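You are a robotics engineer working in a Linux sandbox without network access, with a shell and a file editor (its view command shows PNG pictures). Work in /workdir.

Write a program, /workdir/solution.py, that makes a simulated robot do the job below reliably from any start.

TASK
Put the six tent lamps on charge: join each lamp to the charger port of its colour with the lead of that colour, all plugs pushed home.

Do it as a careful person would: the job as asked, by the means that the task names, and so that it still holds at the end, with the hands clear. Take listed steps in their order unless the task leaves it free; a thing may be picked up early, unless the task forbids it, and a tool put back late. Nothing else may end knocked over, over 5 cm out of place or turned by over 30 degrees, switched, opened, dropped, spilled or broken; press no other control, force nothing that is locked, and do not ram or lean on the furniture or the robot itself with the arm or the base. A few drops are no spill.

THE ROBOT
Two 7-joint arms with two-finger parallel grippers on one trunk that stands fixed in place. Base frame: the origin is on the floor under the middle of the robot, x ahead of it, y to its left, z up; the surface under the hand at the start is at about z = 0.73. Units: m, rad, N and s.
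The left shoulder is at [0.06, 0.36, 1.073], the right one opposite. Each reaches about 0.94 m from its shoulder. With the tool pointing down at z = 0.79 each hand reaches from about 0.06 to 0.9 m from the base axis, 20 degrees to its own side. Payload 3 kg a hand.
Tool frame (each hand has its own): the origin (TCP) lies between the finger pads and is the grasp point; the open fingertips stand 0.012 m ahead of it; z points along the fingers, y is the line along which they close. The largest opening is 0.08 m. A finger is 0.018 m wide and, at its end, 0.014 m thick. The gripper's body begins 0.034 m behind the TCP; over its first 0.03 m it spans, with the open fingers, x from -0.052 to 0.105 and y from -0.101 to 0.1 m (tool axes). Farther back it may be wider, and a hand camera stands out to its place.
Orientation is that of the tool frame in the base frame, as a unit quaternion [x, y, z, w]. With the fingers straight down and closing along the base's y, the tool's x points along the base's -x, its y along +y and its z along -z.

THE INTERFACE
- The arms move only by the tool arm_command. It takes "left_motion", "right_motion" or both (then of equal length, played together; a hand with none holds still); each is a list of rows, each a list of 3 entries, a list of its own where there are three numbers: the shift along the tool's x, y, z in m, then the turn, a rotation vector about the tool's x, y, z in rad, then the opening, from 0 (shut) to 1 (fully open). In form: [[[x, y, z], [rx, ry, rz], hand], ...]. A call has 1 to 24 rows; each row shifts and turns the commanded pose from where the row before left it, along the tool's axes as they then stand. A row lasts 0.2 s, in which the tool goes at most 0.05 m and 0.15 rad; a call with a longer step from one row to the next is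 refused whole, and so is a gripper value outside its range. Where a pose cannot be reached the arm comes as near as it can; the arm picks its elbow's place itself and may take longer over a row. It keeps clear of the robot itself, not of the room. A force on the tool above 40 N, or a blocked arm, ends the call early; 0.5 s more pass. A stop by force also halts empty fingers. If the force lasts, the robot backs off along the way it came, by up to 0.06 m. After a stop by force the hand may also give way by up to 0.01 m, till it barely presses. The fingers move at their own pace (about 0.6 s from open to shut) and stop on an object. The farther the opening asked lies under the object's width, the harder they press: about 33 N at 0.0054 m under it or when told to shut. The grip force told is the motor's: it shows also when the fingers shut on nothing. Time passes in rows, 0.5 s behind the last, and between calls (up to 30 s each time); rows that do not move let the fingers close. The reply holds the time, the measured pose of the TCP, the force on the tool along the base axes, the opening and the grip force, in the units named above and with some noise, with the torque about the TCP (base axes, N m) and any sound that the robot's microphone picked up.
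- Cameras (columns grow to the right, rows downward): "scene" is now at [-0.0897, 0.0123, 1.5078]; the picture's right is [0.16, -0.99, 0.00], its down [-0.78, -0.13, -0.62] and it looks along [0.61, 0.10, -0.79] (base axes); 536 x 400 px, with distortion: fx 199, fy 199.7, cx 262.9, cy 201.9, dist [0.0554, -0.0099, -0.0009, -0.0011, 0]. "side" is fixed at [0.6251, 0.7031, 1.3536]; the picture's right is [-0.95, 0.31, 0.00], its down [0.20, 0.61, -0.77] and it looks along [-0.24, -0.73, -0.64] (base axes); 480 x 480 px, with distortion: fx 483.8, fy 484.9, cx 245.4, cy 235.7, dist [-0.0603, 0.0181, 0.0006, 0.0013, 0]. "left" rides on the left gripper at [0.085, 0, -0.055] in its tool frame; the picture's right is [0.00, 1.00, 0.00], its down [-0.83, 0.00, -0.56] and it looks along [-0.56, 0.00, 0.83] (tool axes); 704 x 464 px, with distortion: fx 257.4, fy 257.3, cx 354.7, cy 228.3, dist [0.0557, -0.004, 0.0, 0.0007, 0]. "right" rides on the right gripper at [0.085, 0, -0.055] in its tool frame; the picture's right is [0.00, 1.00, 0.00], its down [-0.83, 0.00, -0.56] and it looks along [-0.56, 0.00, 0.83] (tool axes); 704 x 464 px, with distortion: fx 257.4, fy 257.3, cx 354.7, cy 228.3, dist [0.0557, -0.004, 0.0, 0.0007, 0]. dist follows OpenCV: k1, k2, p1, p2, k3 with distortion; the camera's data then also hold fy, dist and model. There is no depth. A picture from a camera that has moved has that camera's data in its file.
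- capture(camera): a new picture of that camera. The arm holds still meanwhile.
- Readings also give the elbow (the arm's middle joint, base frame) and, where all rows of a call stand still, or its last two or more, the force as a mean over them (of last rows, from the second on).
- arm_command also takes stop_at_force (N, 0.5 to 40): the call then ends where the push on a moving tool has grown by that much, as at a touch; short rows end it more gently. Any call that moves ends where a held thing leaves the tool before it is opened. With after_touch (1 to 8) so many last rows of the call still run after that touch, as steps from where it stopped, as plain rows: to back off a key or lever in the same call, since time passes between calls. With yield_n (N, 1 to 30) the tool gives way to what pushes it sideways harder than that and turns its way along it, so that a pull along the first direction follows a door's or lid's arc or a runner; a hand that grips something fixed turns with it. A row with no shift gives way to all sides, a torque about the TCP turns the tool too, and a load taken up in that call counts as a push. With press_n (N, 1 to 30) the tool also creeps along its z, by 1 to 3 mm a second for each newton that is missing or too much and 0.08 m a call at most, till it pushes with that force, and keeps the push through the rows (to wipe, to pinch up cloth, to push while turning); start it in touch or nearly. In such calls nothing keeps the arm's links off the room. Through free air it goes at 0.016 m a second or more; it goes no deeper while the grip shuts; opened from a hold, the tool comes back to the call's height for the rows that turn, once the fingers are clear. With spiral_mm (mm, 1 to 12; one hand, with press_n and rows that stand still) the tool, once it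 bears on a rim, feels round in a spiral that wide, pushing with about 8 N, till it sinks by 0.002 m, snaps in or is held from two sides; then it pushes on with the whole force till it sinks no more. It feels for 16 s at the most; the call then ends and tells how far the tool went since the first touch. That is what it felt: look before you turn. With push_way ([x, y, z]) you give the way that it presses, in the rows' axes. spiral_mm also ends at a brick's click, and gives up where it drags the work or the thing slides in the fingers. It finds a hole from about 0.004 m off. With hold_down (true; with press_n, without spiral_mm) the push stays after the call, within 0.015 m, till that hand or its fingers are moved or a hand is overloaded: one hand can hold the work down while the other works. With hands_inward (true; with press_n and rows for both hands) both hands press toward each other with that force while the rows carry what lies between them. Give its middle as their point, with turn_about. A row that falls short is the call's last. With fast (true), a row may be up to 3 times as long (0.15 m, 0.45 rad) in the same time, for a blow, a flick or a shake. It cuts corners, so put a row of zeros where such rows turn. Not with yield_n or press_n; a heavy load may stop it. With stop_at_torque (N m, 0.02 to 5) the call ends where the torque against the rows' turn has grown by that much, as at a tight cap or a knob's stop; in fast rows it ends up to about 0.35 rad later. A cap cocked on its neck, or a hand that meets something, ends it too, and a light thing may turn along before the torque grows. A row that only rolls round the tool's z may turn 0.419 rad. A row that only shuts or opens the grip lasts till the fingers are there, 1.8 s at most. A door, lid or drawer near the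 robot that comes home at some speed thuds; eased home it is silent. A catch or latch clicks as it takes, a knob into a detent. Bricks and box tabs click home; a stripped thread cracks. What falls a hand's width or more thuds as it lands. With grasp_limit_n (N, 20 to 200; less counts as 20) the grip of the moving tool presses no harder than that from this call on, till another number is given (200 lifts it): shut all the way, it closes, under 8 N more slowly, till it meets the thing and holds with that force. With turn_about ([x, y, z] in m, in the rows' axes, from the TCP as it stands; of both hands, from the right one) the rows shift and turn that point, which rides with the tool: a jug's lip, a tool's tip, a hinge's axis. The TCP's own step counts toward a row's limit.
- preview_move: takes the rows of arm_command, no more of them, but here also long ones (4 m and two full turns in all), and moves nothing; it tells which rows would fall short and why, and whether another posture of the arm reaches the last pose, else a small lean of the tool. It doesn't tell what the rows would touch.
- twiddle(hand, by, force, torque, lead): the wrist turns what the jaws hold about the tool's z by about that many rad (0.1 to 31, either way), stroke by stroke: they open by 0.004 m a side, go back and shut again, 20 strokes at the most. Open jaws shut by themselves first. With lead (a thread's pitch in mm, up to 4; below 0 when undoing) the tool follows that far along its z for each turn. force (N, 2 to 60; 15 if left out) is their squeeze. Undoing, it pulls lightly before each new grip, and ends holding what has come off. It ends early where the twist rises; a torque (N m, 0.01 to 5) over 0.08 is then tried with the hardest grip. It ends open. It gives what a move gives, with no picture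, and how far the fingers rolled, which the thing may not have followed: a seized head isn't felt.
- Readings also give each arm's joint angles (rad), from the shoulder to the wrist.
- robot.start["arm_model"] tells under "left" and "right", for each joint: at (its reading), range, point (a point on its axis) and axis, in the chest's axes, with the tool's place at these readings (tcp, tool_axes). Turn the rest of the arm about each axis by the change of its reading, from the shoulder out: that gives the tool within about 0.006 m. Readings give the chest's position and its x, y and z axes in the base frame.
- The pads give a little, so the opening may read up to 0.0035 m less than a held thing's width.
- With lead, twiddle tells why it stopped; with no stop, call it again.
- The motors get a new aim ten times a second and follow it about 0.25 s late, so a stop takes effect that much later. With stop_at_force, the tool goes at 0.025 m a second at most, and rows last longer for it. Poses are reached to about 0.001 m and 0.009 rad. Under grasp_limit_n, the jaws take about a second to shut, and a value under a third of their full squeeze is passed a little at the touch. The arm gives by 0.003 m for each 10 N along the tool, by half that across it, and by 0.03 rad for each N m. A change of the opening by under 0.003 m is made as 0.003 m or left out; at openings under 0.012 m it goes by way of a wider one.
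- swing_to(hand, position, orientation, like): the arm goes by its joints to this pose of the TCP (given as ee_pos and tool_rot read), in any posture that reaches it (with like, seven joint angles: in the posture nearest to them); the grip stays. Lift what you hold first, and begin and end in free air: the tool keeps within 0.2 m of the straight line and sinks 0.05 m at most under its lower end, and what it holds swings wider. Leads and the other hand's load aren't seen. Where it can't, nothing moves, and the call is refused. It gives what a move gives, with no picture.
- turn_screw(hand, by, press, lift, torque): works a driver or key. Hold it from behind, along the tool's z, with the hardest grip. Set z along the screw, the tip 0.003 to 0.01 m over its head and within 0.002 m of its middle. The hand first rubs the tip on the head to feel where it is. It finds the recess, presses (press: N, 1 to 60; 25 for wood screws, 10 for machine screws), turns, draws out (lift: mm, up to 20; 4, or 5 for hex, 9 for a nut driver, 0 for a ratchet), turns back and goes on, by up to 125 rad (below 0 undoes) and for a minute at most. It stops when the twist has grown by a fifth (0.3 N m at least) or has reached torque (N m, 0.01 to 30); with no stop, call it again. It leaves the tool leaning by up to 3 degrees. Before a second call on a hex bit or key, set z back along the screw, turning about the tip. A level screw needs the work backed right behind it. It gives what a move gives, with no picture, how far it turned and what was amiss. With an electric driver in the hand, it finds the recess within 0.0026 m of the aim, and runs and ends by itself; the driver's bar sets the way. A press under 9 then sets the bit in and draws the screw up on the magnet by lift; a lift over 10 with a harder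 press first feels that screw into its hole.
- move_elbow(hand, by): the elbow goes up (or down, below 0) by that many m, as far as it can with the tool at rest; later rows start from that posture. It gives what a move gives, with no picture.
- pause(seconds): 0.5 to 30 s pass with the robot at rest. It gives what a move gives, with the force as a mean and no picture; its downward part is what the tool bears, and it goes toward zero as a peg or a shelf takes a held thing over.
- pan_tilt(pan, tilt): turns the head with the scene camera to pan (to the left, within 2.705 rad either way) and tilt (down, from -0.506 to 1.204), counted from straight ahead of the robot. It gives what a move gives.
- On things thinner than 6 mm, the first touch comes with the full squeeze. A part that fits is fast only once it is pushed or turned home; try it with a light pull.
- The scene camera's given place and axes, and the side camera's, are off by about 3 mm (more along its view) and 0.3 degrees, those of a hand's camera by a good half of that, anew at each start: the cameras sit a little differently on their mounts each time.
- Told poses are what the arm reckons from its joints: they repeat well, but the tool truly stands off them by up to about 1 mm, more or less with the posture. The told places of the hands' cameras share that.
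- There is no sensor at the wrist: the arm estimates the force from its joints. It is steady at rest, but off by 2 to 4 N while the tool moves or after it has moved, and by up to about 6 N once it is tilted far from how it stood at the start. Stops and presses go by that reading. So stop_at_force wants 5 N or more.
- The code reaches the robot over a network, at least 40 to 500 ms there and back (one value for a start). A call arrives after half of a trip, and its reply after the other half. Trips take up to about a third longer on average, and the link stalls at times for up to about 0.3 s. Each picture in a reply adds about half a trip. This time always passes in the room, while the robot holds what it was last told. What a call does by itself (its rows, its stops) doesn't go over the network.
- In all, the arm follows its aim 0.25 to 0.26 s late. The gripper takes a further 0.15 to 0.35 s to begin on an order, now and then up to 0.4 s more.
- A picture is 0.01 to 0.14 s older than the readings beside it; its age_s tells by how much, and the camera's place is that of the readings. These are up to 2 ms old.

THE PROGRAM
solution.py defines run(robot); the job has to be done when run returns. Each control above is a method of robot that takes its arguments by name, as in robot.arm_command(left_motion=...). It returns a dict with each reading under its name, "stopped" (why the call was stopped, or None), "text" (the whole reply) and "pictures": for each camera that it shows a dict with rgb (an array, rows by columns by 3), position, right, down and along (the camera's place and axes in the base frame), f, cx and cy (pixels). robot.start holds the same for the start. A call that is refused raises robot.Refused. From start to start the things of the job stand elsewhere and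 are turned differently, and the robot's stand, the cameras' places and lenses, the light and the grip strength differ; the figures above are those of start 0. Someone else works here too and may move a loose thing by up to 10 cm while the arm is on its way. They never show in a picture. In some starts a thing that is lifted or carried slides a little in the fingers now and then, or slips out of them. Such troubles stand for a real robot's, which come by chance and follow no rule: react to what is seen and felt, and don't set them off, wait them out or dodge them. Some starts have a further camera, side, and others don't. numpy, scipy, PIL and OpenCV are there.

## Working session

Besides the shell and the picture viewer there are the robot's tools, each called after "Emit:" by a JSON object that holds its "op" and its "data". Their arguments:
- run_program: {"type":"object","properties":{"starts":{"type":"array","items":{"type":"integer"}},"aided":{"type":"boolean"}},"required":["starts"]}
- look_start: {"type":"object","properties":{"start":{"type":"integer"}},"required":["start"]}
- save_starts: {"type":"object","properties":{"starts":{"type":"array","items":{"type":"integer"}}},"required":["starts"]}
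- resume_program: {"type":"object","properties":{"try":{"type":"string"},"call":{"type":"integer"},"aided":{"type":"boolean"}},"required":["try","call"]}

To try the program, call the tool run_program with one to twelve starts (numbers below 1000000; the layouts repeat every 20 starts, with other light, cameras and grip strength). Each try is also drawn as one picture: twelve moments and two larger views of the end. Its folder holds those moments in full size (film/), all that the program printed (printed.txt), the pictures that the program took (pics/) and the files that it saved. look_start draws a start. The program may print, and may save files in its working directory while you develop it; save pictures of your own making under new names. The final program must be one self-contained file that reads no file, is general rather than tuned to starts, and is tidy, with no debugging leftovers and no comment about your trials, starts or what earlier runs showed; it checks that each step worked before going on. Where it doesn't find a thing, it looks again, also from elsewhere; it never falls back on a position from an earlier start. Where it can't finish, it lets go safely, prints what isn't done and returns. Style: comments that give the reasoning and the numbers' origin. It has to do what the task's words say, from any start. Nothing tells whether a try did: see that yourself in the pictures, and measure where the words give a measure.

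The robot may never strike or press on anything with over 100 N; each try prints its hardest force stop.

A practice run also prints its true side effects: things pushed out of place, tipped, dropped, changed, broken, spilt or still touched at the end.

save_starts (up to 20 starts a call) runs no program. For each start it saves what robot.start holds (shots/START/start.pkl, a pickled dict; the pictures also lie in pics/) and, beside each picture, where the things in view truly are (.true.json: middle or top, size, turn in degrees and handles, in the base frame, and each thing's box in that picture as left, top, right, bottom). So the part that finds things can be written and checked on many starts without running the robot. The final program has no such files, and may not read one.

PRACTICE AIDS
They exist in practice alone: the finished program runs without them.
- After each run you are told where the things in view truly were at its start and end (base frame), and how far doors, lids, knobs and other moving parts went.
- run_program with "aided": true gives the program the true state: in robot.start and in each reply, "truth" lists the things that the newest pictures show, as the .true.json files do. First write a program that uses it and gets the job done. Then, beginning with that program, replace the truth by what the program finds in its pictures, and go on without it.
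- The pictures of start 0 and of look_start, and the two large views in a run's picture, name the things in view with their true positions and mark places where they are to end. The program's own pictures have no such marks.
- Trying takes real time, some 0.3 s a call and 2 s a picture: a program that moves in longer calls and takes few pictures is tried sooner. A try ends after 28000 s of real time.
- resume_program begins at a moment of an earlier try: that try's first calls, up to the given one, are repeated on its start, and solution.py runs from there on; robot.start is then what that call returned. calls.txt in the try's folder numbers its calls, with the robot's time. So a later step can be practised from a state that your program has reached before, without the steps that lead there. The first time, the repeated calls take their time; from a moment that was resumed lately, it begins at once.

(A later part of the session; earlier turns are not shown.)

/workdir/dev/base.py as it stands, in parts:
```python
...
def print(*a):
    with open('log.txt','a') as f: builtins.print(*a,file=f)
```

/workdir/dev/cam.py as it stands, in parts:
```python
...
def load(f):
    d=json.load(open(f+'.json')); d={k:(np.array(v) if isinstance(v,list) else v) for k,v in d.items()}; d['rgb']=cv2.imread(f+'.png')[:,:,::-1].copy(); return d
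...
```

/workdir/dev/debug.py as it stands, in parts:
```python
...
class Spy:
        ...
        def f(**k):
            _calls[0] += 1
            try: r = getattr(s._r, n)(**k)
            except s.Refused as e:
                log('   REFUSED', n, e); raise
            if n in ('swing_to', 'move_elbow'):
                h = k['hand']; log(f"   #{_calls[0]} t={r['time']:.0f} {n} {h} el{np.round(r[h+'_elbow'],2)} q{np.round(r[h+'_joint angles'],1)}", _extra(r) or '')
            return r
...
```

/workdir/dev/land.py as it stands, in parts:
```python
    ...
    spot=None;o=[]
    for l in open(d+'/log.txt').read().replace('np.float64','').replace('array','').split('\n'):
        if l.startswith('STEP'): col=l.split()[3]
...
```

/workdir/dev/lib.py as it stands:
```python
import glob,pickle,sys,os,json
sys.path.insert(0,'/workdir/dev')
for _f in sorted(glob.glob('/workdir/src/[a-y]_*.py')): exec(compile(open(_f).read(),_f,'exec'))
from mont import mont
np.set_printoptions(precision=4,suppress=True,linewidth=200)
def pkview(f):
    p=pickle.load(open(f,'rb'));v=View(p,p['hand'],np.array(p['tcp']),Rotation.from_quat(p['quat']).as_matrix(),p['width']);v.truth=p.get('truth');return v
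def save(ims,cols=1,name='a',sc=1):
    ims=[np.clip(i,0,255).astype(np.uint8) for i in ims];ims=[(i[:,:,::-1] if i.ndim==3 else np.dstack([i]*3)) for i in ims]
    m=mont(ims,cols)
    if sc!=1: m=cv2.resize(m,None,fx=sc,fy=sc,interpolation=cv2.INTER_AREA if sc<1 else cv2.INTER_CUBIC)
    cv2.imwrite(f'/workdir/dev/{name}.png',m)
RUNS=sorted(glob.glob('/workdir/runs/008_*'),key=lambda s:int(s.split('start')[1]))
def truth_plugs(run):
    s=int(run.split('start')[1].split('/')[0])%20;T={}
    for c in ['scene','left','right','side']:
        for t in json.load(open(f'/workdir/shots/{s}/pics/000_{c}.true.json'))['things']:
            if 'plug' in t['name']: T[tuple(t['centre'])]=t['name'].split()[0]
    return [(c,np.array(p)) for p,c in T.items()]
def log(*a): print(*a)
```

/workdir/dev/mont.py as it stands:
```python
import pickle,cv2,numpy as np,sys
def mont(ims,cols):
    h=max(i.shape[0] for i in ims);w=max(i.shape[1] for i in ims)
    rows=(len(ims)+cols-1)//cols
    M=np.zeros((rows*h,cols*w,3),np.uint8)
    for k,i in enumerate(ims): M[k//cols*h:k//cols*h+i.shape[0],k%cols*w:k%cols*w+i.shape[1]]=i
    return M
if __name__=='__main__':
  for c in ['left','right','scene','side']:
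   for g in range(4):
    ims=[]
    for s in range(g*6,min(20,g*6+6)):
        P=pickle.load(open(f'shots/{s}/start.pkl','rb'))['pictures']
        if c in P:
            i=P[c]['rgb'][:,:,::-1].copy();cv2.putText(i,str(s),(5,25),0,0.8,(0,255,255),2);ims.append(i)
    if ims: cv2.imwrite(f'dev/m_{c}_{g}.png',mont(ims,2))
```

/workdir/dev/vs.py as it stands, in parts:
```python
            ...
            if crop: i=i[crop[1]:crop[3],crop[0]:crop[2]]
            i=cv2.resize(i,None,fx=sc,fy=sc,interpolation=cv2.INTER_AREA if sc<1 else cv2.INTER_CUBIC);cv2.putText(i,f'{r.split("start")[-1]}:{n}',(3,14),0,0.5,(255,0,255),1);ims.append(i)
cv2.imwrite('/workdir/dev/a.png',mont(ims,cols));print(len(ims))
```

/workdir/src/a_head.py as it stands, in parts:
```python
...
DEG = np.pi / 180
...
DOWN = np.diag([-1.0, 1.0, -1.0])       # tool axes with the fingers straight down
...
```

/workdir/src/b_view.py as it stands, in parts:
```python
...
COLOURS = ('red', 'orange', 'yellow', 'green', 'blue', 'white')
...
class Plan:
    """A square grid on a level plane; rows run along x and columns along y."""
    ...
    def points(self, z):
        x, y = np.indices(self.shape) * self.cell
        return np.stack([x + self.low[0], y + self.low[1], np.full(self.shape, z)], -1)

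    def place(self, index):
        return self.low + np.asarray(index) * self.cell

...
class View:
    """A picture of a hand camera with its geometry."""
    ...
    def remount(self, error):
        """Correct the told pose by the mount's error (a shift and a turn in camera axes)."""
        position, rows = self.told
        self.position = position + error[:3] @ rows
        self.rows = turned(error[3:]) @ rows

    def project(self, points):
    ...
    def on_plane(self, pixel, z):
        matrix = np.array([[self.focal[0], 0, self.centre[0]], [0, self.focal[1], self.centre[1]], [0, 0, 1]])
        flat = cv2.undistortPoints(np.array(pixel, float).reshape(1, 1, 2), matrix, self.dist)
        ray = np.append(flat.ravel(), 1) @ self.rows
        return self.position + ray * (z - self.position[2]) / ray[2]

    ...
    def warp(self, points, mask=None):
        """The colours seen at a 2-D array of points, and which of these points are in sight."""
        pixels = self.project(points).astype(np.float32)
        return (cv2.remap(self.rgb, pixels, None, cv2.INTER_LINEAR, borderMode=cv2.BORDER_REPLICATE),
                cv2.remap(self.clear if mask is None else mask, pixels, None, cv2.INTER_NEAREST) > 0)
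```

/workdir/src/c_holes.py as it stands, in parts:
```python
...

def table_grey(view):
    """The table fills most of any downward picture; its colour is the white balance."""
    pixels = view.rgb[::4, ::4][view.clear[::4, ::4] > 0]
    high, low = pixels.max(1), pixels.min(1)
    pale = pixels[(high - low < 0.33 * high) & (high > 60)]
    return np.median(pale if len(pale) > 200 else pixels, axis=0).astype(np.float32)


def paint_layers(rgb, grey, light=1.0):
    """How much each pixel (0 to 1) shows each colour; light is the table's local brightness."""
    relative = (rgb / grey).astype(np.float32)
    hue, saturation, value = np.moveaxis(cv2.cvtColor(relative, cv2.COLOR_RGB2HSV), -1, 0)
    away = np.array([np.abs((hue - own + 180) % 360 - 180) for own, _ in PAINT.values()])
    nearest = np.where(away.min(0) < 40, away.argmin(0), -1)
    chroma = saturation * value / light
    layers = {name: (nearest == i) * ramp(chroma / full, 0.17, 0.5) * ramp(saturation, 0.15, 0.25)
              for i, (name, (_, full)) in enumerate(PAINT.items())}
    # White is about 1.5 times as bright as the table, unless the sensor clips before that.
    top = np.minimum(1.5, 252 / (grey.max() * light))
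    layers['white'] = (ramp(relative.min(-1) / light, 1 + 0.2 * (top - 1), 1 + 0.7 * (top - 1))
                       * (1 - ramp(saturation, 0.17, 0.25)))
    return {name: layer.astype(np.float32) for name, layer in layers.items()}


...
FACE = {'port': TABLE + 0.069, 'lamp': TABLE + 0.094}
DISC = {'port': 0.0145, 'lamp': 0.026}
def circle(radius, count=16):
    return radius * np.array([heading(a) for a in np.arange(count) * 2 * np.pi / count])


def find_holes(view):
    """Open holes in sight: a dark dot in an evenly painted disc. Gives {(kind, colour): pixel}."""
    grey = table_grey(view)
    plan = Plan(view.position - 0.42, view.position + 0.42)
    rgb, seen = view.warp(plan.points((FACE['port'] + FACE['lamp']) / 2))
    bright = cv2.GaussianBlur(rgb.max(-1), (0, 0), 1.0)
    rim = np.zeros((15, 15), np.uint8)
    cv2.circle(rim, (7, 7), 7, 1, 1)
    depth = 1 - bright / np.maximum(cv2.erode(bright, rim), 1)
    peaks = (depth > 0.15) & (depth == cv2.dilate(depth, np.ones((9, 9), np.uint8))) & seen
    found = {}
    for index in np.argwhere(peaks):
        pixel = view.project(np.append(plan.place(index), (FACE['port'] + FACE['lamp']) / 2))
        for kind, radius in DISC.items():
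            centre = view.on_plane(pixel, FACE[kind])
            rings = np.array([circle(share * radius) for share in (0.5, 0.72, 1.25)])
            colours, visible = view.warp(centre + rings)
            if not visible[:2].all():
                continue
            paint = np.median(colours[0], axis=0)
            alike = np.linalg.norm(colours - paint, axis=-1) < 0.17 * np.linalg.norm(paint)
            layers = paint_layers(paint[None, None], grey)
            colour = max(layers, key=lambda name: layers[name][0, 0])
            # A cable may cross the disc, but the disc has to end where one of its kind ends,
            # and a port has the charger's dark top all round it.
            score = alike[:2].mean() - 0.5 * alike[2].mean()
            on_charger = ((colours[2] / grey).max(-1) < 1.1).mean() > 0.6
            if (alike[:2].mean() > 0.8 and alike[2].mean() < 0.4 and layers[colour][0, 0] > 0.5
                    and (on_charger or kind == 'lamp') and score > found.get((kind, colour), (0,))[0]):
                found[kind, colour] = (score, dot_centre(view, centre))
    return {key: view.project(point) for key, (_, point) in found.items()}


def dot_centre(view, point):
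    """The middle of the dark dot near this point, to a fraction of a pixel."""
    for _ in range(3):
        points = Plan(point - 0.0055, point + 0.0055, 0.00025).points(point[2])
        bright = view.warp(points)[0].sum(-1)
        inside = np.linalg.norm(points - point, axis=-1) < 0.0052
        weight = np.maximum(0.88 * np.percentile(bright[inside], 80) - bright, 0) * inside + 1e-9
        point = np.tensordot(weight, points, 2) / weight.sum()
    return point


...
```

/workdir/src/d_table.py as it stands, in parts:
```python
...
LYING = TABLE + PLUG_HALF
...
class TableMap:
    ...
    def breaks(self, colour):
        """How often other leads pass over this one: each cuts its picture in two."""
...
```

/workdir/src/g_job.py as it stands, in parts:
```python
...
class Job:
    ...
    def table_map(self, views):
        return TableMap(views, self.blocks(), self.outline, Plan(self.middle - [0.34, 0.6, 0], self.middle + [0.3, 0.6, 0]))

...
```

View /workdir/dev/b.png

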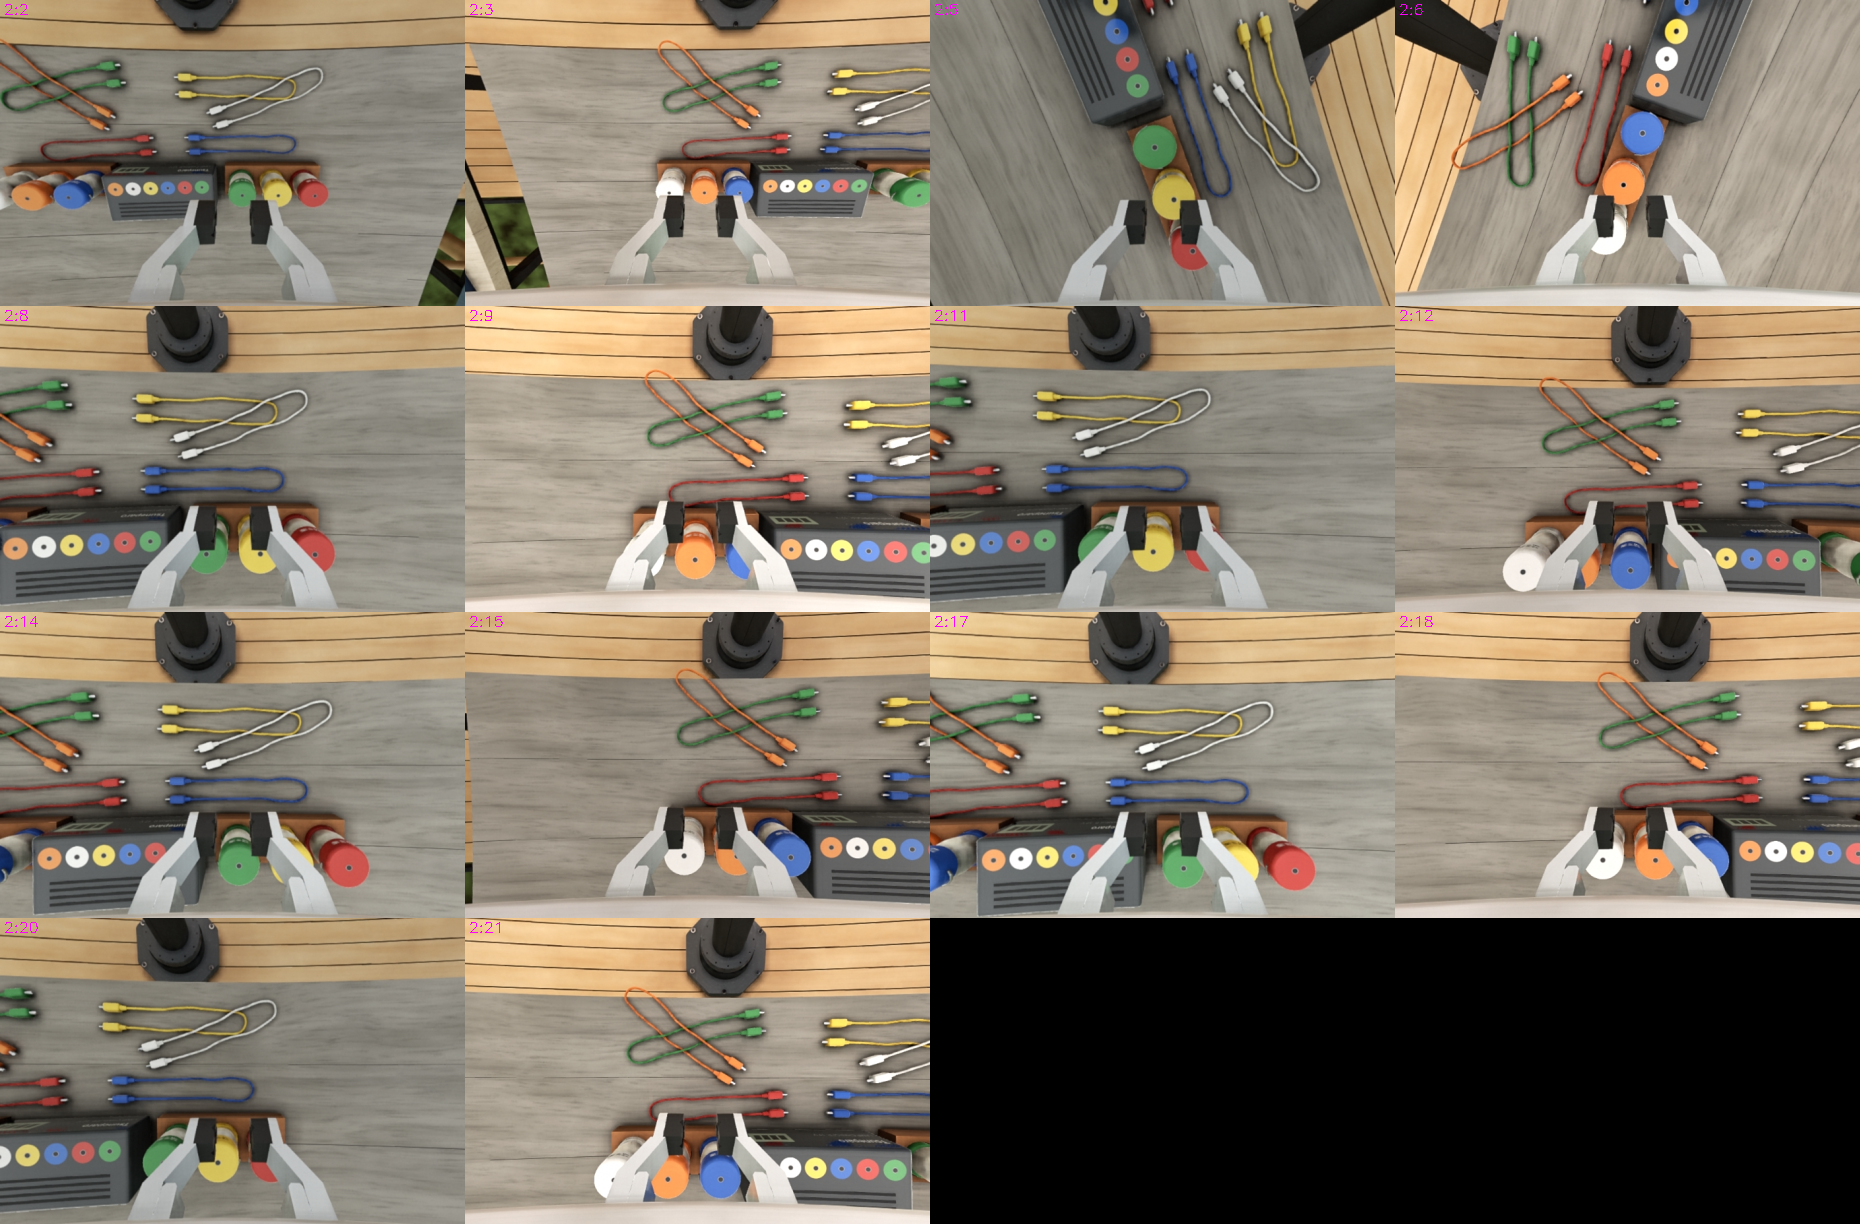

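```bash
cd /workdir/dev; cat >> lib.py <<'E'
def rundir(r): return glob.glob(f'/workdir/runs/{r}')[0] if 'start' in r else glob.glob(f'/workdir/runs/{r}_*')[0]
def numbers(r, kind='v'): return sorted(int(f[-8:-4]) for f in glob.glob(rundir(r) + f'/{kind}[0-9]*.pkl'))
def loadview(r, n, mount=None):
    p = pickle.load(open(f'{rundir(r)}/v{n:04d}.pkl', 'rb'))
    pic = dict(rgb=p['rgb'], f=p['focal'][0], fy=p['focal'][1], cx=p['centre'][0], cy=p['centre'][1], dist=p['dist'], position=p['told'][0], right=p['told'][1][0], down=p['told'][1][1], along=p['told'][1][2])
    v = View(pic, p['hand'], p['tool'], p['tool_axes'], p['opening']); v.remount(p['mount'] if mount is None else mount[p['hand']]); v.number = n
    return v
def loadstate(r, n): return pickle.load(open(f'{rundir(r)}/s{n:04d}.pkl', 'rb'))
class FakeRobot:
    def __init__(s): s.start = pickle.load(open('/workdir/shots/0/start.pkl', 'rb'))
def loadjob(r, n):
    j = Job(FakeRobot()); s = loadstate(r, n); j.rig.mount = s.pop('mount'); s.pop('posture'); j.__dict__.update(s)
    return j, [loadview(r, k, j.rig.mount) for k in [k for k in numbers(r) if k <= n][-2:]]
E
cat > t10.py <<'E'
from lib import *
import collections
tot=collections.Counter()
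for r in ['014_start0','014_start1','014_start2','014_start5']:
    s0=loadstate(r,numbers(r,'s')[0]); holes=dict(s0['holes'])
    if r=='014_start2':
        holes['lamp','yellow']=2*holes['lamp','green']-holes['lamp','green']+(holes['lamp','red']-holes['lamp','green'])/2; holes['lamp','white']=2*holes['lamp','orange']-holes['lamp','blue']
    for n in [k for k in numbers(r) if k<(300 if r[-1]=='5' else 110 if r[-1]=='0' else 50)]:
        v=loadview(r,n,s0['mount']); f=find_holes(v)
        out=[]
        for k,p in f.items():
            e=(v.on_plane(p,FACE[k[0]])-holes[k])[:2]*1000; tot['ok' if np.linalg.norm(e)<4 else 'off']+=1
            out.append(k[0][0]+k[1][:2]+('' if np.linalg.norm(e)<4 else str(e.round())))
        pitch=Rotation.from_matrix(v.tool_axes@DOWN).as_euler('ZXY')[2]/DEG
        if len(sys.argv)>1: print(r[-1],n,v.hand[0],round(pitch),' '.join(sorted(out)))
print(tot)
E
python3 t10.py v | awk '$1==2 || $4<-40 || /\[/' | cut -c1-170
```

```text
0 24 l -45 pbl pgr pre pye[ 4. -3.]
0 30 l -47 
0 45 l -45 lgr lye pre[ 3. -2.]
0 51 l -46 pbl[ 9. -7.] pre[ 8. -6.]
0 71 l -45 pbl por[ 4. -2.] pre[4. 2.] pwh[ 4. -1.] pye[4. 0.]
0 77 l -47 
0 101 l -55 lor[  1. 480.] lre
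0 103 l -55 lor[  3. 480.] lre[4. 2.]
0 105 l -55 lor[  1. 479.] lre
1 24 l -45 lbl pbl por pre[4. 2.] pwh pye
1 30 l -47 
1 34 l 32 lre pbl pgr pwh[1. 6.] pye
1 45 r -55 lor[6. 3.] lwh[ 6. -0.]
2 2 l 18 lbl lor lre pbl por pwh pye
2 3 r 18 pbl pgr por pre pwh pye
2 5 l 30 lgr pgr pre
2 6 r 30 lbl por pwh pye
2 8 l 32 pbl por pre pwh pye
2 9 r 32 pbl pre pwh pye
2 11 l 32 pbl pgr pre pye
2 12 r 32 pbl pgr pre
2 14 l 32 pbl por pwh pye
2 15 r 32 pbl por pwh pye
2 17 l 32 lre por pwh pye
2 18 r 32 pbl por pwh pye
2 20 l 32 pbl pgr pre pye
2 21 r 32 pbl pgr pre pye
2 23 r 45 
2 35 r -45 pbl[ 8. -2.] pgr[8. 1.] pre[ 8. -1.] pwh[ 8. -5.] pye[ 8. -4.]
2 41 r -47 
2 45 l 32 pbl por pre pye
2 46 r 32 pbl pre pye
2 48 l 35 
5 23 r -45 lbl[11. -6.] pbl[9. 7.] por[ 9. -0.] pwh[9. 2.] pye[9. 4.]
5 29 r -46 
5 44 r -55 lbl[9. 7.] lor[8. 2.] lwh[ 8. -3.]
5 50 r -57 
5 70 r -45 pbl[ 5. -3.] pgr[ 5. -0.] pre[ 6. -1.]
5 76 r -47 
5 91 l -56 lgr lor[  4. 483.]
5 97 l -58 
5 117 l -45 pbl[5. 2.] pre[5. 4.] pwh[ 5. -0.] pye[5. 1.]
5 123 l -47 
5 138 l -55 lre[5. 3.] lye[4. 0.]
5 144 l -58 
5 179 l -45 pbl[5. 0.] pre[6. 2.] pwh[ 5. -2.]
5 185 l -47 
5 200 r -55 lbl[7. 1.] lor[ 6. -3.]
5 206 r -57 
5 241 r -45 pre[7. 1.] pwh[ 7. -4.]
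5 247 r -46 
5 262 l -56 lre[5. 1.]
5 268 l -58 
```

```bash
cd /workdir; python3 - <<E
import json,glob,collections
c=collections.Counter()
for f in glob.glob('shots/*/pics/*.true.json'):
    for t in json.load(open(f))['things']: c[t['name']]+=1
print(c)
for f in glob.glob('shots/0/pics/*.true.json'):
    for t in json.load(open(f))['things']:
        if 'lead' not in t['name'] and 'plug' not in t['name']: print(t)
E
cat runs/014_start5/printed.txt | tail -20; cd dev; python3 - <<E
from lib import *
for r in ['014_start5','014_start0','014_start1','014_start2']:
    for n in numbers(r,'s')[:13 if r[-1]=='5' else 4]:
        j,vs=loadjob(r,n); t=j.table_map(vs)
        begun=[c for c in COLOURS if ('port',c) in j.filled and ('lamp',c) not in j.filled]
        print(r,n,begun,[t.breaks(c) for c in begun])
E
```

```text
Counter({'red plug': 160, 'yellow plug': 160, 'green plug': 160, 'blue plug': 160, 'orange plug': 160, 'red lead': 80, 'yellow lead': 80, 'green lead': 80, 'blue lead': 80, 'orange lead': 80, 'white lead': 80})
white lead: the cable is not where it was
white lead: the cable is not where it was
white lead: the cable is not where it was
white lead: the cable is not where it was
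white lead: the cable is not where it was
white lead: the cable is not where it was
white lead: the cable is not where it was
white lead: the cable is not where it was
not done: [('port', 'white'), ('lamp', 'white')]
014_start5 9 [] []
014_start5 34 ['orange'] [0]
014_start5 55 [] []
014_start5 81 ['green'] [0]
014_start5 102 [] []
014_start5 128 ['yellow'] [1]
014_start5 149 [] []
014_start5 164 [] []
014_start5 190 ['blue'] [0]
014_start5 211 [] []
014_start5 226 [] []
014_start5 252 ['red'] [0]
014_start5 273 [] []
014_start0 9 [] []
014_start0 35 ['green'] [0]
014_start0 56 [] []
014_start0 82 ['yellow'] [0]
014_start1 9 [] []
014_start1 35 ['white'] [0]
014_start1 58 ['white'] [1]
014_start1 84 ['white'] [1]
014_start2 21 [] []
014_start2 46 ['green'] [0]
014_start2 69 ['green'] [0]
014_start2 96 ['green'] [0]
```

```bash
cd /workdir/dev; cat > maps.py <<'E'
from lib import *
# maps.py cols scale run:n,n
ims=[]
for a in sys.argv[3:]:
    r,ns=a.split(':'); al=numbers(r,'s')
    for t in ns.split(','):
        for n in ([k for k in al if int(t.split('-')[0])<=k<=int(t.split('-')[1])] if '-' in t else [int(t)]):
            j,vs=loadjob(r,n); plan=Plan(j.middle-[0.33,0.52,0],j.middle+[0.17,0.52,0]); pts=plan.points(LYING)
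            best=np.full(plan.shape,np.inf); im=np.zeros(plan.shape+(3,),np.float32)
            for v in vs:
                rgb,seen=v.warp(pts); c=np.linalg.norm(pts-v.position,axis=-1); use=seen&(c<best); im[use]=rgb[use]; best[use]=c[use]
            im=np.ascontiguousarray(im[::-1,::-1]); cv2.putText(im,f'{r.split("start")[-1]}:{n}',(5,30),0,1,(255,0,255),2); ims.append(im)
save(ims,int(sys.argv[1]),sc=float(sys.argv[2]))
E
python3 maps.py 2 0.85 014_start5:102,128,149 014_start1:35,58,84; sed -n '/STEP connect left yellow/,/STEP connect left yellow/p' ../runs/014_start5/log.txt | head -30 | sed 's/q\[[^]]*\]//; s/np.float64//g' | cut -c1-130;  grep -B7 -m1 "STEP connect left yellow" ../runs/014_start5/log.txt | sed 's/np.float64//g; s/array//g'
```

```text
STEP connect left yellow 1.82 call 102
   #103 t=231/393 r [0.3999 -0.5498 1.1003 | 0 20 0] e[-0.1  0.2  0.3] F[-1.2, 1.2, 1.8] w0.0204   
   #103 t=231/393 l [0.3928 0.1063 0.8028 | 91 45 -0] e[-0.3 -0.5  0.5] F[-0.2, 0.0, 1.2] w0.0204   
   look left 104
   #105 t=233/395 l [0.3941 0.0776 0.7572 | 92 45 -0] e[ 0.  -0.1 -0.1] F[-0.2, 0.0, 1.8] w0.0204   
   #106 t=234/397 l [0.3937 0.0707 0.7464 | 92 45 -0] e[-0.6  0.3  0.4] F[0.7, 0.2, 1.7] w0.0204  {'stop_at_force': 8} 
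   #107 t=236/399 l [0.3938 0.0707 0.7465 | 92 45 -0] e[-0.5  0.3  0.5] F[0.7, 0.4, 2.0] w0.0126   
spot [0.4353 0.116  0.7365] 137 0.65
   #108 t=237/402 l [0.3942 0.0707 0.8464 | 92 45 -0] e[-0.1  0.3  0.4] F[-0.4, 0.8, -0.3] w0.0126   
   #110 t=245/418 l [0.3657 0.0152 1.2149 | -0 0 0] e[ 0.4  0.1 -0.1] F[0.3, -0.4, -1.4] w0.0126   
   #111 t=250/427 l [0.3852 0.1161 1.2153 | -0 0 0] e[-0.1  0.1  0.3] F[-0.4, -0.9, -0.3] w0.0126   
   #112 t=252/432 l [0.3853 0.1161 1.1754 | -0 0 0] e[0.  0.1 0.4] F[0.0, -0.4, 1.9] w0.0126   
   #113 t=255/438 l [0.4800 0.0440 1.0353 | 0 0 0] e[-0.3  0.   0.3] F[-0.7, 0.7, -0.3] w0.0126   
   #114 t=259 move_elbow left el[0.01 0.13 1.31]  
   #115 t=261/450 l [0.5950 -0.0138 0.9021 | 0 -45 0] e[-0.3  0.2  0.8] F[-1.2, 3.2, 2.1] w0.0126   
   #116 t=262/454 l [0.6152 -0.0637 0.8819 | 0 -45 0] e[-0.1  0.3  0.6] F[-0.6, 3.3, 0.9] w0.0126   
   look left 117
hover ('port', 'yellow') [5.4 0.7 0. ]
   #118 t=264/460 l [0.6153 -0.0636 0.8387 | 0 -45 0] e[0.  0.4 0.4] F[0.3, 2.3, 2.0] w0.0126   
   #119 t=266/464 l [0.6156 -0.0633 0.8285 | 0 -45 0] e[0.3 0.7 0.2] F[-0.6, 2.2, 2.5] w0.0126  {'stop_at_force': 8} 
   #120 t=270/475 l [0.6155 -0.0641 0.8185 | 1 -47 0] e[ 0.2 -0.1 -9.8] F[-1.9, 3.1, 2.8] w0.0126  {'press_n': 24, 'spiral_mm': 5}
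home ('port', 'yellow') [ 1.   0.  -7.5] tip [12.2 -0.  26.4] True
   #121 t=272/477 l [0.6155 -0.0641 0.8185 | 1 -47 0] e[0. 0. 0.] F[-1.0, 2.6, 2.2] w0.0244   
   #122 t=273/478 l [0.5662 -0.0637 0.8377 | 1 -47 0] e[ 0.7  0.4 -0.8] F[0.0, 2.1, 1.0] w0.0244   
   look left 123
   #124 t=276/481 l [0.5658 -0.0640 1.0099 | 1 -47 0] e[ 0.3  0.1 -0.1] F[-1.0, 2.9, 0.0] w0.0244   
   #125 t=280 swing_to left el[0.13 0.33 1.39]  
   #126 t=283/486 l [0.6086 0.1531 0.9583 | -0 32 0] e[-0.2 -0.8 -0. ] F[0.5, -1.1, -1.0] w0.0204   
   #126 t=283/486 r [0.6063 -0.2463 0.9590 | 0 32 0] e[-2.5 -0.2  0.7] F[-1.2, 1.8, 2.8] w0.0204   
   look left 127
   #100 t=221/382 r [0.6079 -0.2467 0.9584 | 0 32 -0] e[-0.9 -0.6  0.1] F[-1.3, 0.0, 1.3] w0.0204 q[0.1 0.5 0.1 1.6 0.  1.6 0.2]  
   look left 101
   look right 102
  red buried 0 [(([ 0.527, -0.107]), 90, (0.97)), (([ 0.561, -0.108]), 89, (0.94))] []
  yellow buried 1 [(([0.394, 0.066]), -89, (0.92)), (([0.415, 0.015]), -105, (0.91))] [('l', (0.17)), ('l', (0.34)), ('r', (0.56)), ('r', (0.52)), ('l', (0.18)), ('l', (0.36)), ('r', (0.51)), ('r', (0.44))]
  blue buried 1 [(([0.561, 0.014]), -85, (0.92)), (([0.527, 0.013]), -90, (0.92))] []
  white buried 3 [(([0.498, 0.011]), -89, (0.86)), (([0.463, 0.009]), -91, (0.85))] [('l', (0.38)), ('l', (0.56)), ('r', (0.64)), ('r', (0.61))]
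STEP connect left yellow 1.82 call 102
```

View /workdir/dev/a.png

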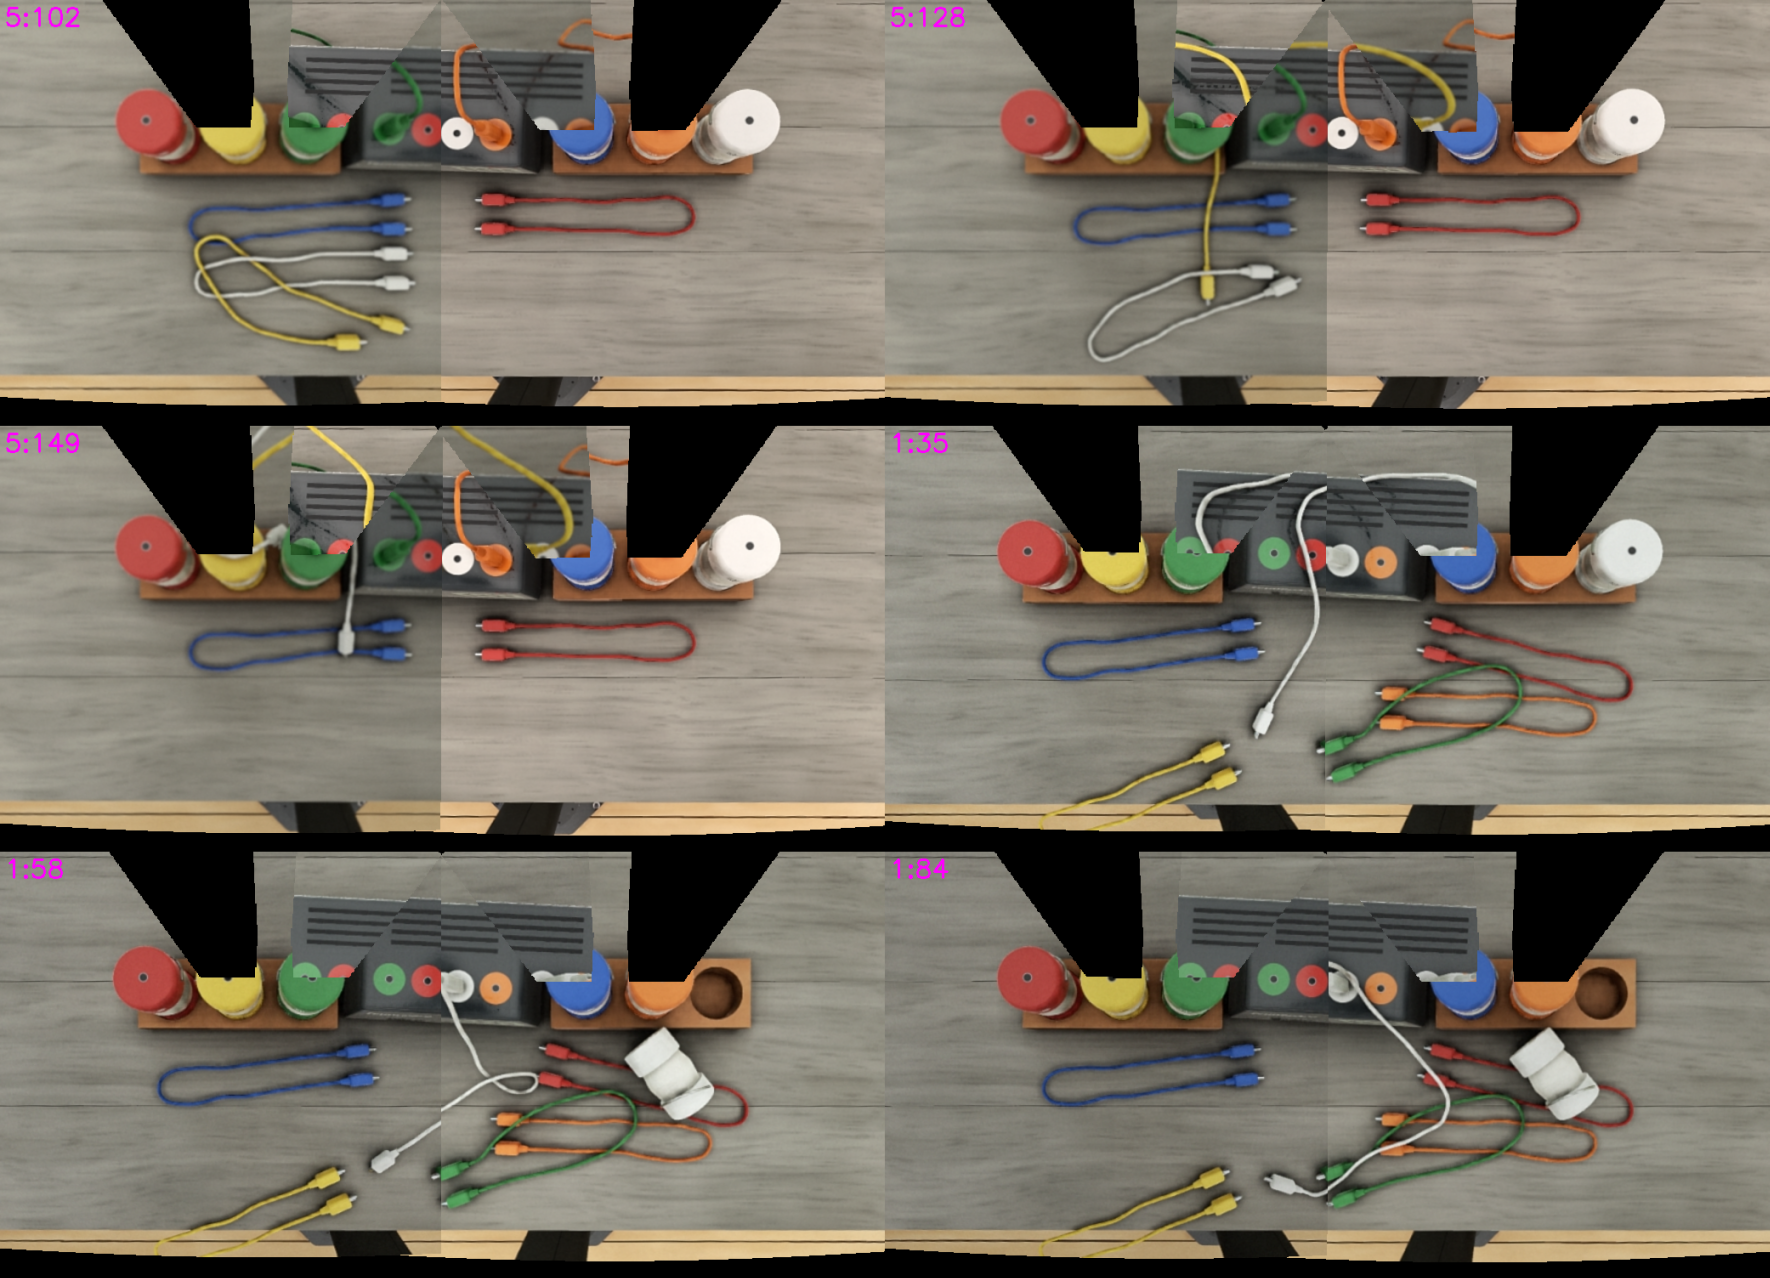

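```bash
cd /workdir; cp -r src dev/src_v1; python3 - <<'E'
import re
p='src/c_holes.py'; s=open(p).read()
a=s.index('def find_holes'); b=s.index('def dot_centre')
s=s[:a]+'''def find_holes(view):
    """Open holes in sight: a dark dot in an evenly painted disc. Gives {(kind, colour): pixel}."""
    grey, level = table_grey(view), (FACE['port'] + FACE['lamp']) / 2
    reach = min(0.42, 4 * (view.position[2] - level))     # a flatter view shows no dot
    plan = Plan(view.position - reach, view.position + reach)
    rgb, seen = view.warp(plan.points(level))
    bright = cv2.GaussianBlur(rgb.max(-1), (0, 0), 1.0)
    rim = np.zeros((15, 15), np.uint8)
    cv2.circle(rim, (7, 7), 7, 1, 1)
    depth = 1 - bright / np.maximum(cv2.erode(bright, rim), 1)
    peaks = (depth > 0.15) & (depth == cv2.dilate(depth, np.ones((9, 9), np.uint8))) & seen
    found = {}
    for index in np.argwhere(peaks):
        pixel = view.project(np.append(plan.place(index), level))
        for kind, radius in DISC.items():
            centre = view.on_plane(pixel, FACE[kind])
            colours, visible = view.warp(centre + np.array([circle(r) for r in (0.007, 0.72 * radius, 1.25 * radius)]))
            if not visible[0].all() or visible.mean() < 0.75:
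                continue
            paint = np.median(colours[0], axis=0)
            alike = np.linalg.norm(colours - paint, axis=-1) < 0.17 * np.linalg.norm(paint)
            inside, outside = alike[:2][visible[:2]].mean(), alike[2][visible[2]].mean()
            layers = paint_layers(paint[None, None], grey)
            colour = max(layers, key=lambda name: layers[name][0, 0])
            # The disc has to end where one of its kind ends. A port has the charger's dark top
            # all round it; a lamp seen at a slant shows its painted side along half of its rim.
            ends = outside < 0.6 if kind == 'lamp' else outside < 0.4 and ((colours[2] / grey).max(-1) < 1.1).mean() > 0.6
            score = inside - 0.5 * outside
            if inside > 0.85 and ends and layers[colour][0, 0] > 0.5 and score > found.get((kind, colour), (0,))[0]:
                found[kind, colour] = (score, dot_centre(view, centre))
    return {key: view.project(point) for key, (_, point) in found.items()}


'''+s[b:]
open(p,'w').write(s)
E
cd dev; python3 t10.py v | awk '$1==2 || $4<-40 || /\[/ || /Counter/' | cut -c1-170
```

```text
0 24 l -45 lgr pbl pgr pre pye[ 4. -3.]
0 30 l -47 
0 45 l -45 lgr lye pre[ 3. -2.]
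0 51 l -46 
0 71 l -45 pbl por[ 4. -2.] pre[4. 2.] pwh[ 4. -1.] pye[4. 0.]
0 77 l -47 
0 101 l -55 lor[  1. 480.] lre
0 103 l -55 lor[  3. 480.] lre[4. 2.]
0 105 l -55 lor[  1. 479.] lre
1 24 l -45 lbl pbl pgr[3. 2.] por pre[4. 2.] pwh pye
1 30 l -47 
1 45 r -55 lor[6. 3.] lwh[ 6. -0.]
2 2 l 18 lbl lgr lor lre pbl por pwh pye
2 3 r 18 lor pbl pgr por pre pwh pye
2 5 l 30 lgr pgr pre
2 6 r 30 lbl lor por pwh pye
2 8 l 32 pbl por pre pwh pye
2 9 r 32 pbl pgr pre pwh pye
2 11 l 32 pbl pgr pre pye
2 12 r 32 pbl pgr pre
2 14 l 32 lre pbl por pwh pye
2 15 r 32 pbl por pwh pye
2 17 l 32 lre por pwh pye
2 18 r 32 pbl por pwh pye
2 20 l 32 pbl pgr pre pye
2 21 r 32 pbl pgr pre pye
2 23 r 45 
2 35 r -45 lgr[8. 3.] pbl[ 8. -2.] pgr[8. 1.] pre[ 8. -1.] pwh[ 8. -5.] pye[ 8. -4.]
2 41 r -47 
2 45 l 32 pbl por pre pye
2 46 r 32 pbl pre pye
2 48 l 35 
5 23 r -45 lbl[11. -6.] pbl[9. 7.] por[ 9. -0.] pwh[9. 2.] pye[9. 4.]
5 29 r -46 
5 44 r -55 lbl[9. 7.] lor[8. 2.] lwh[ 8. -3.]
5 50 r -57 
5 70 r -45 pbl[ 5. -3.] pgr[5. 0.] pre[ 6. -1.]
5 76 r -47 
5 91 l -56 lgr lor[  4. 483.] pre[ 4. -2.]
5 97 l -58 
5 117 l -45 pbl[5. 2.] pre[5. 4.] pwh[ 5. -0.] pye[5. 1.]
5 123 l -47 
5 138 l -55 lre[5. 3.] lye[4. 0.]
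5 144 l -58 
5 179 l -45 pbl[5. 0.] pre[6. 2.] pwh[ 5. -2.]Traceback (most recent call last):
  File "/workdir/dev/t10.py", line 9, in <module>
    v=loadview(r,n,s0['mount']); f=find_holes(v)
                                   ~~~~~~~~~~^^^
  File "/workdir/src/c_holes.py", line 53, in find_holes
    rgb, seen = view.warp(plan.points(level))
                          ~~~~~~~~~~~^^^^^^^
  File "/workdir/src/b_view.py", line 21, in points
    x, y = np.indices(self.shape) * self.cell
           ~~~~~~~~~~^^^^^^^^^^^^
    res = empty((N,) + dimensions, dtype=dtype)
ValueError: negative dimensions are not allowed
```

```bash
cd /workdir; python3 - <<'E'
p='src/c_holes.py'; s=open(p).read()
s=s.replace("reach = min(0.42, 4 * (view.position[2] - level))     # a flatter view shows no dot","reach = np.clip(4 * (view.position[2] - level), 0.01, 0.42)     # a flatter view shows no dot")
a=s.index('def table_grey'); b=s.index('def paint_layers')
s=s[:a]+'''def table_grey(view):
    """The table is most of what is pale below the horizon; its colour is the white balance."""
    rows, columns = np.indices(view.clear.shape)[:, ::4, ::4]
    rays = np.dstack([(np.dstack([columns, rows]) - view.centre) / view.focal, np.ones(rows.shape)]) @ view.rows
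    pixels = view.rgb[::4, ::4][(view.clear[::4, ::4] > 0) & (rays[..., 2] < -0.25)]
    high, low = pixels.max(1), pixels.min(1)
    pale = pixels[(high - low < 0.33 * high) & (high > 60)]
    return np.median(pale if len(pale) > 200 else pixels, axis=0).astype(np.float32)


'''+s[b:]
open(p,'w').write(s)
E
cd dev; cat > t11.py <<'E'
from lib import *
def stats(view,point,kind):
    grey=table_grey(view); radius=DISC[kind]; centre=dot_centre(view,point)
    colours, visible = view.warp(centre + np.array([circle(r) for r in (0.007, 0.72 * radius, 1.25 * radius)]))
    paint = np.median(colours[0], axis=0); alike = np.linalg.norm(colours - paint, axis=-1) < 0.17 * np.linalg.norm(paint)
    layers = paint_layers(paint[None, None], grey); c=max(layers,key=lambda n:layers[n][0,0])
    hsv=cv2.cvtColor((paint/grey)[None,None].astype(np.float32),cv2.COLOR_RGB2HSV)[0,0]
    return visible.mean(1),alike.mean(1).round(2),c,round(float(layers[c][0,0]),2),grey,hsv
r='014_start2'; s0=loadstate(r,21); holes=dict(s0['holes'])
holes['lamp','yellow']=(holes['lamp','red']+holes['lamp','green'])/2; holes['lamp','white']=2*holes['lamp','orange']-holes['lamp','blue']
for n,c in ((2,'yellow'),(3,'white'),(3,'blue'),(5,'yellow'),(8,'red'),(9,'orange'),(11,'yellow'),(12,'white'),(12,'blue'),(14,'green'),(15,'white'),(21,'blue')):
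    print(n,c,stats(loadview(r,n,s0['mount']),holes['lamp',c],'lamp'))
r='014_start0'; s0=loadstate(r,9)
for n in (101,103,45): print(n,stats(loadview(r,n,s0['mount']),s0['holes']['lamp','yellow']+[0.003,0,0],'lamp'))
E
python3 t11.py
```

```text
2 yellow (array([0.    , 0.3125, 0.5   ]), array([1.  , 0.88, 0.  ]), 'yellow', 1.0, array([135., 132., 123.], dtype=float32), array([52.9127,  0.4795,  1.5759], dtype=float32))
3 white (array([0.    , 0.1875, 0.3125]), array([0.81, 0.62, 0.19]), 'white', 1.0, array([164., 155., 140.], dtype=float32), array([218.0786,   0.1373,   1.8022], dtype=float32))
3 blue (array([0.    , 0.1875, 0.4375]), array([0.75, 0.69, 0.  ]), 'blue', 1.0, array([164., 155., 140.], dtype=float32), array([221.8547,   0.6126,   1.5109], dtype=float32))
5 yellow (array([0.625, 0.625, 0.5  ]), array([1.  , 0.81, 0.  ]), 'yellow', 1.0, array([124., 121., 111.], dtype=float32), array([52.4498,  0.5473,  1.5783], dtype=float32))
8 red (array([0.    , 0.1875, 0.375 ]), array([0.81, 0.56, 0.  ]), 'red', 1.0, array([137., 133., 123.], dtype=float32), array([359.5978,   0.5771,   1.4129], dtype=float32))
9 orange (array([1.    , 0.6875, 0.3125]), array([1., 1., 0.]), 'orange', 1.0, array([170., 161., 145.], dtype=float32), array([30.4516,  0.5428,  1.4983], dtype=float32))
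11 yellow (array([0.5625, 0.5625, 0.4375]), array([1.  , 0.88, 0.  ]), 'yellow', 1.0, array([137., 134., 123.], dtype=float32), array([52.3267,  0.516 ,  1.6151], dtype=float32))
12 white (array([0.5   , 0.5   , 0.4375]), array([1., 1., 0.]), 'white', 1.0, array([145., 136., 123.], dtype=float32), array([220.3923,   0.1036,   1.897 ], dtype=float32))
12 blue (array([1.    , 0.75  , 0.1875]), array([1., 1., 0.]), 'blue', 1.0, array([145., 136., 123.], dtype=float32), array([222.1804,   0.6426,   1.592 ], dtype=float32))
14 green (array([1.   , 0.75 , 0.375]), array([1., 1., 0.]), 'green', 1.0, array([141., 137., 126.], dtype=float32), array([136.1596,   0.4337,   1.1706], dtype=float32))
15 white (array([0.    , 0.375 , 0.4375]), array([1.  , 0.88, 0.  ]), 'white', 1.0, array([144., 136., 123.], dtype=float32), array([223.2179,   0.0969,   1.8615], dtype=float32))
21 blue (array([0.    , 0.3125, 0.375 ]), array([1., 1., 0.]), 'blue', 1.0, array([160., 151., 136.], dtype=float32), array([222.395 ,   0.6399,   1.5862], dtype=float32))
101 (array([1., 1., 1.]), array([1., 1., 0.]), 'yellow', 1.0, array([141., 135., 124.], dtype=float32), array([52.643 ,  0.5177,  1.4793], dtype=float32))
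103 (array([1., 1., 1.]), array([1., 1., 0.]), 'yellow', 1.0, array([141., 136., 124.], dtype=float32), array([51.7712,  0.5191,  1.4842], dtype=float32))
45 (array([1., 1., 1.]), array([1., 1., 0.]), 'yellow', 1.0, array([147., 144., 131.], dtype=float32), array([50.2388,  0.4716,  1.535 ], dtype=float32))
```

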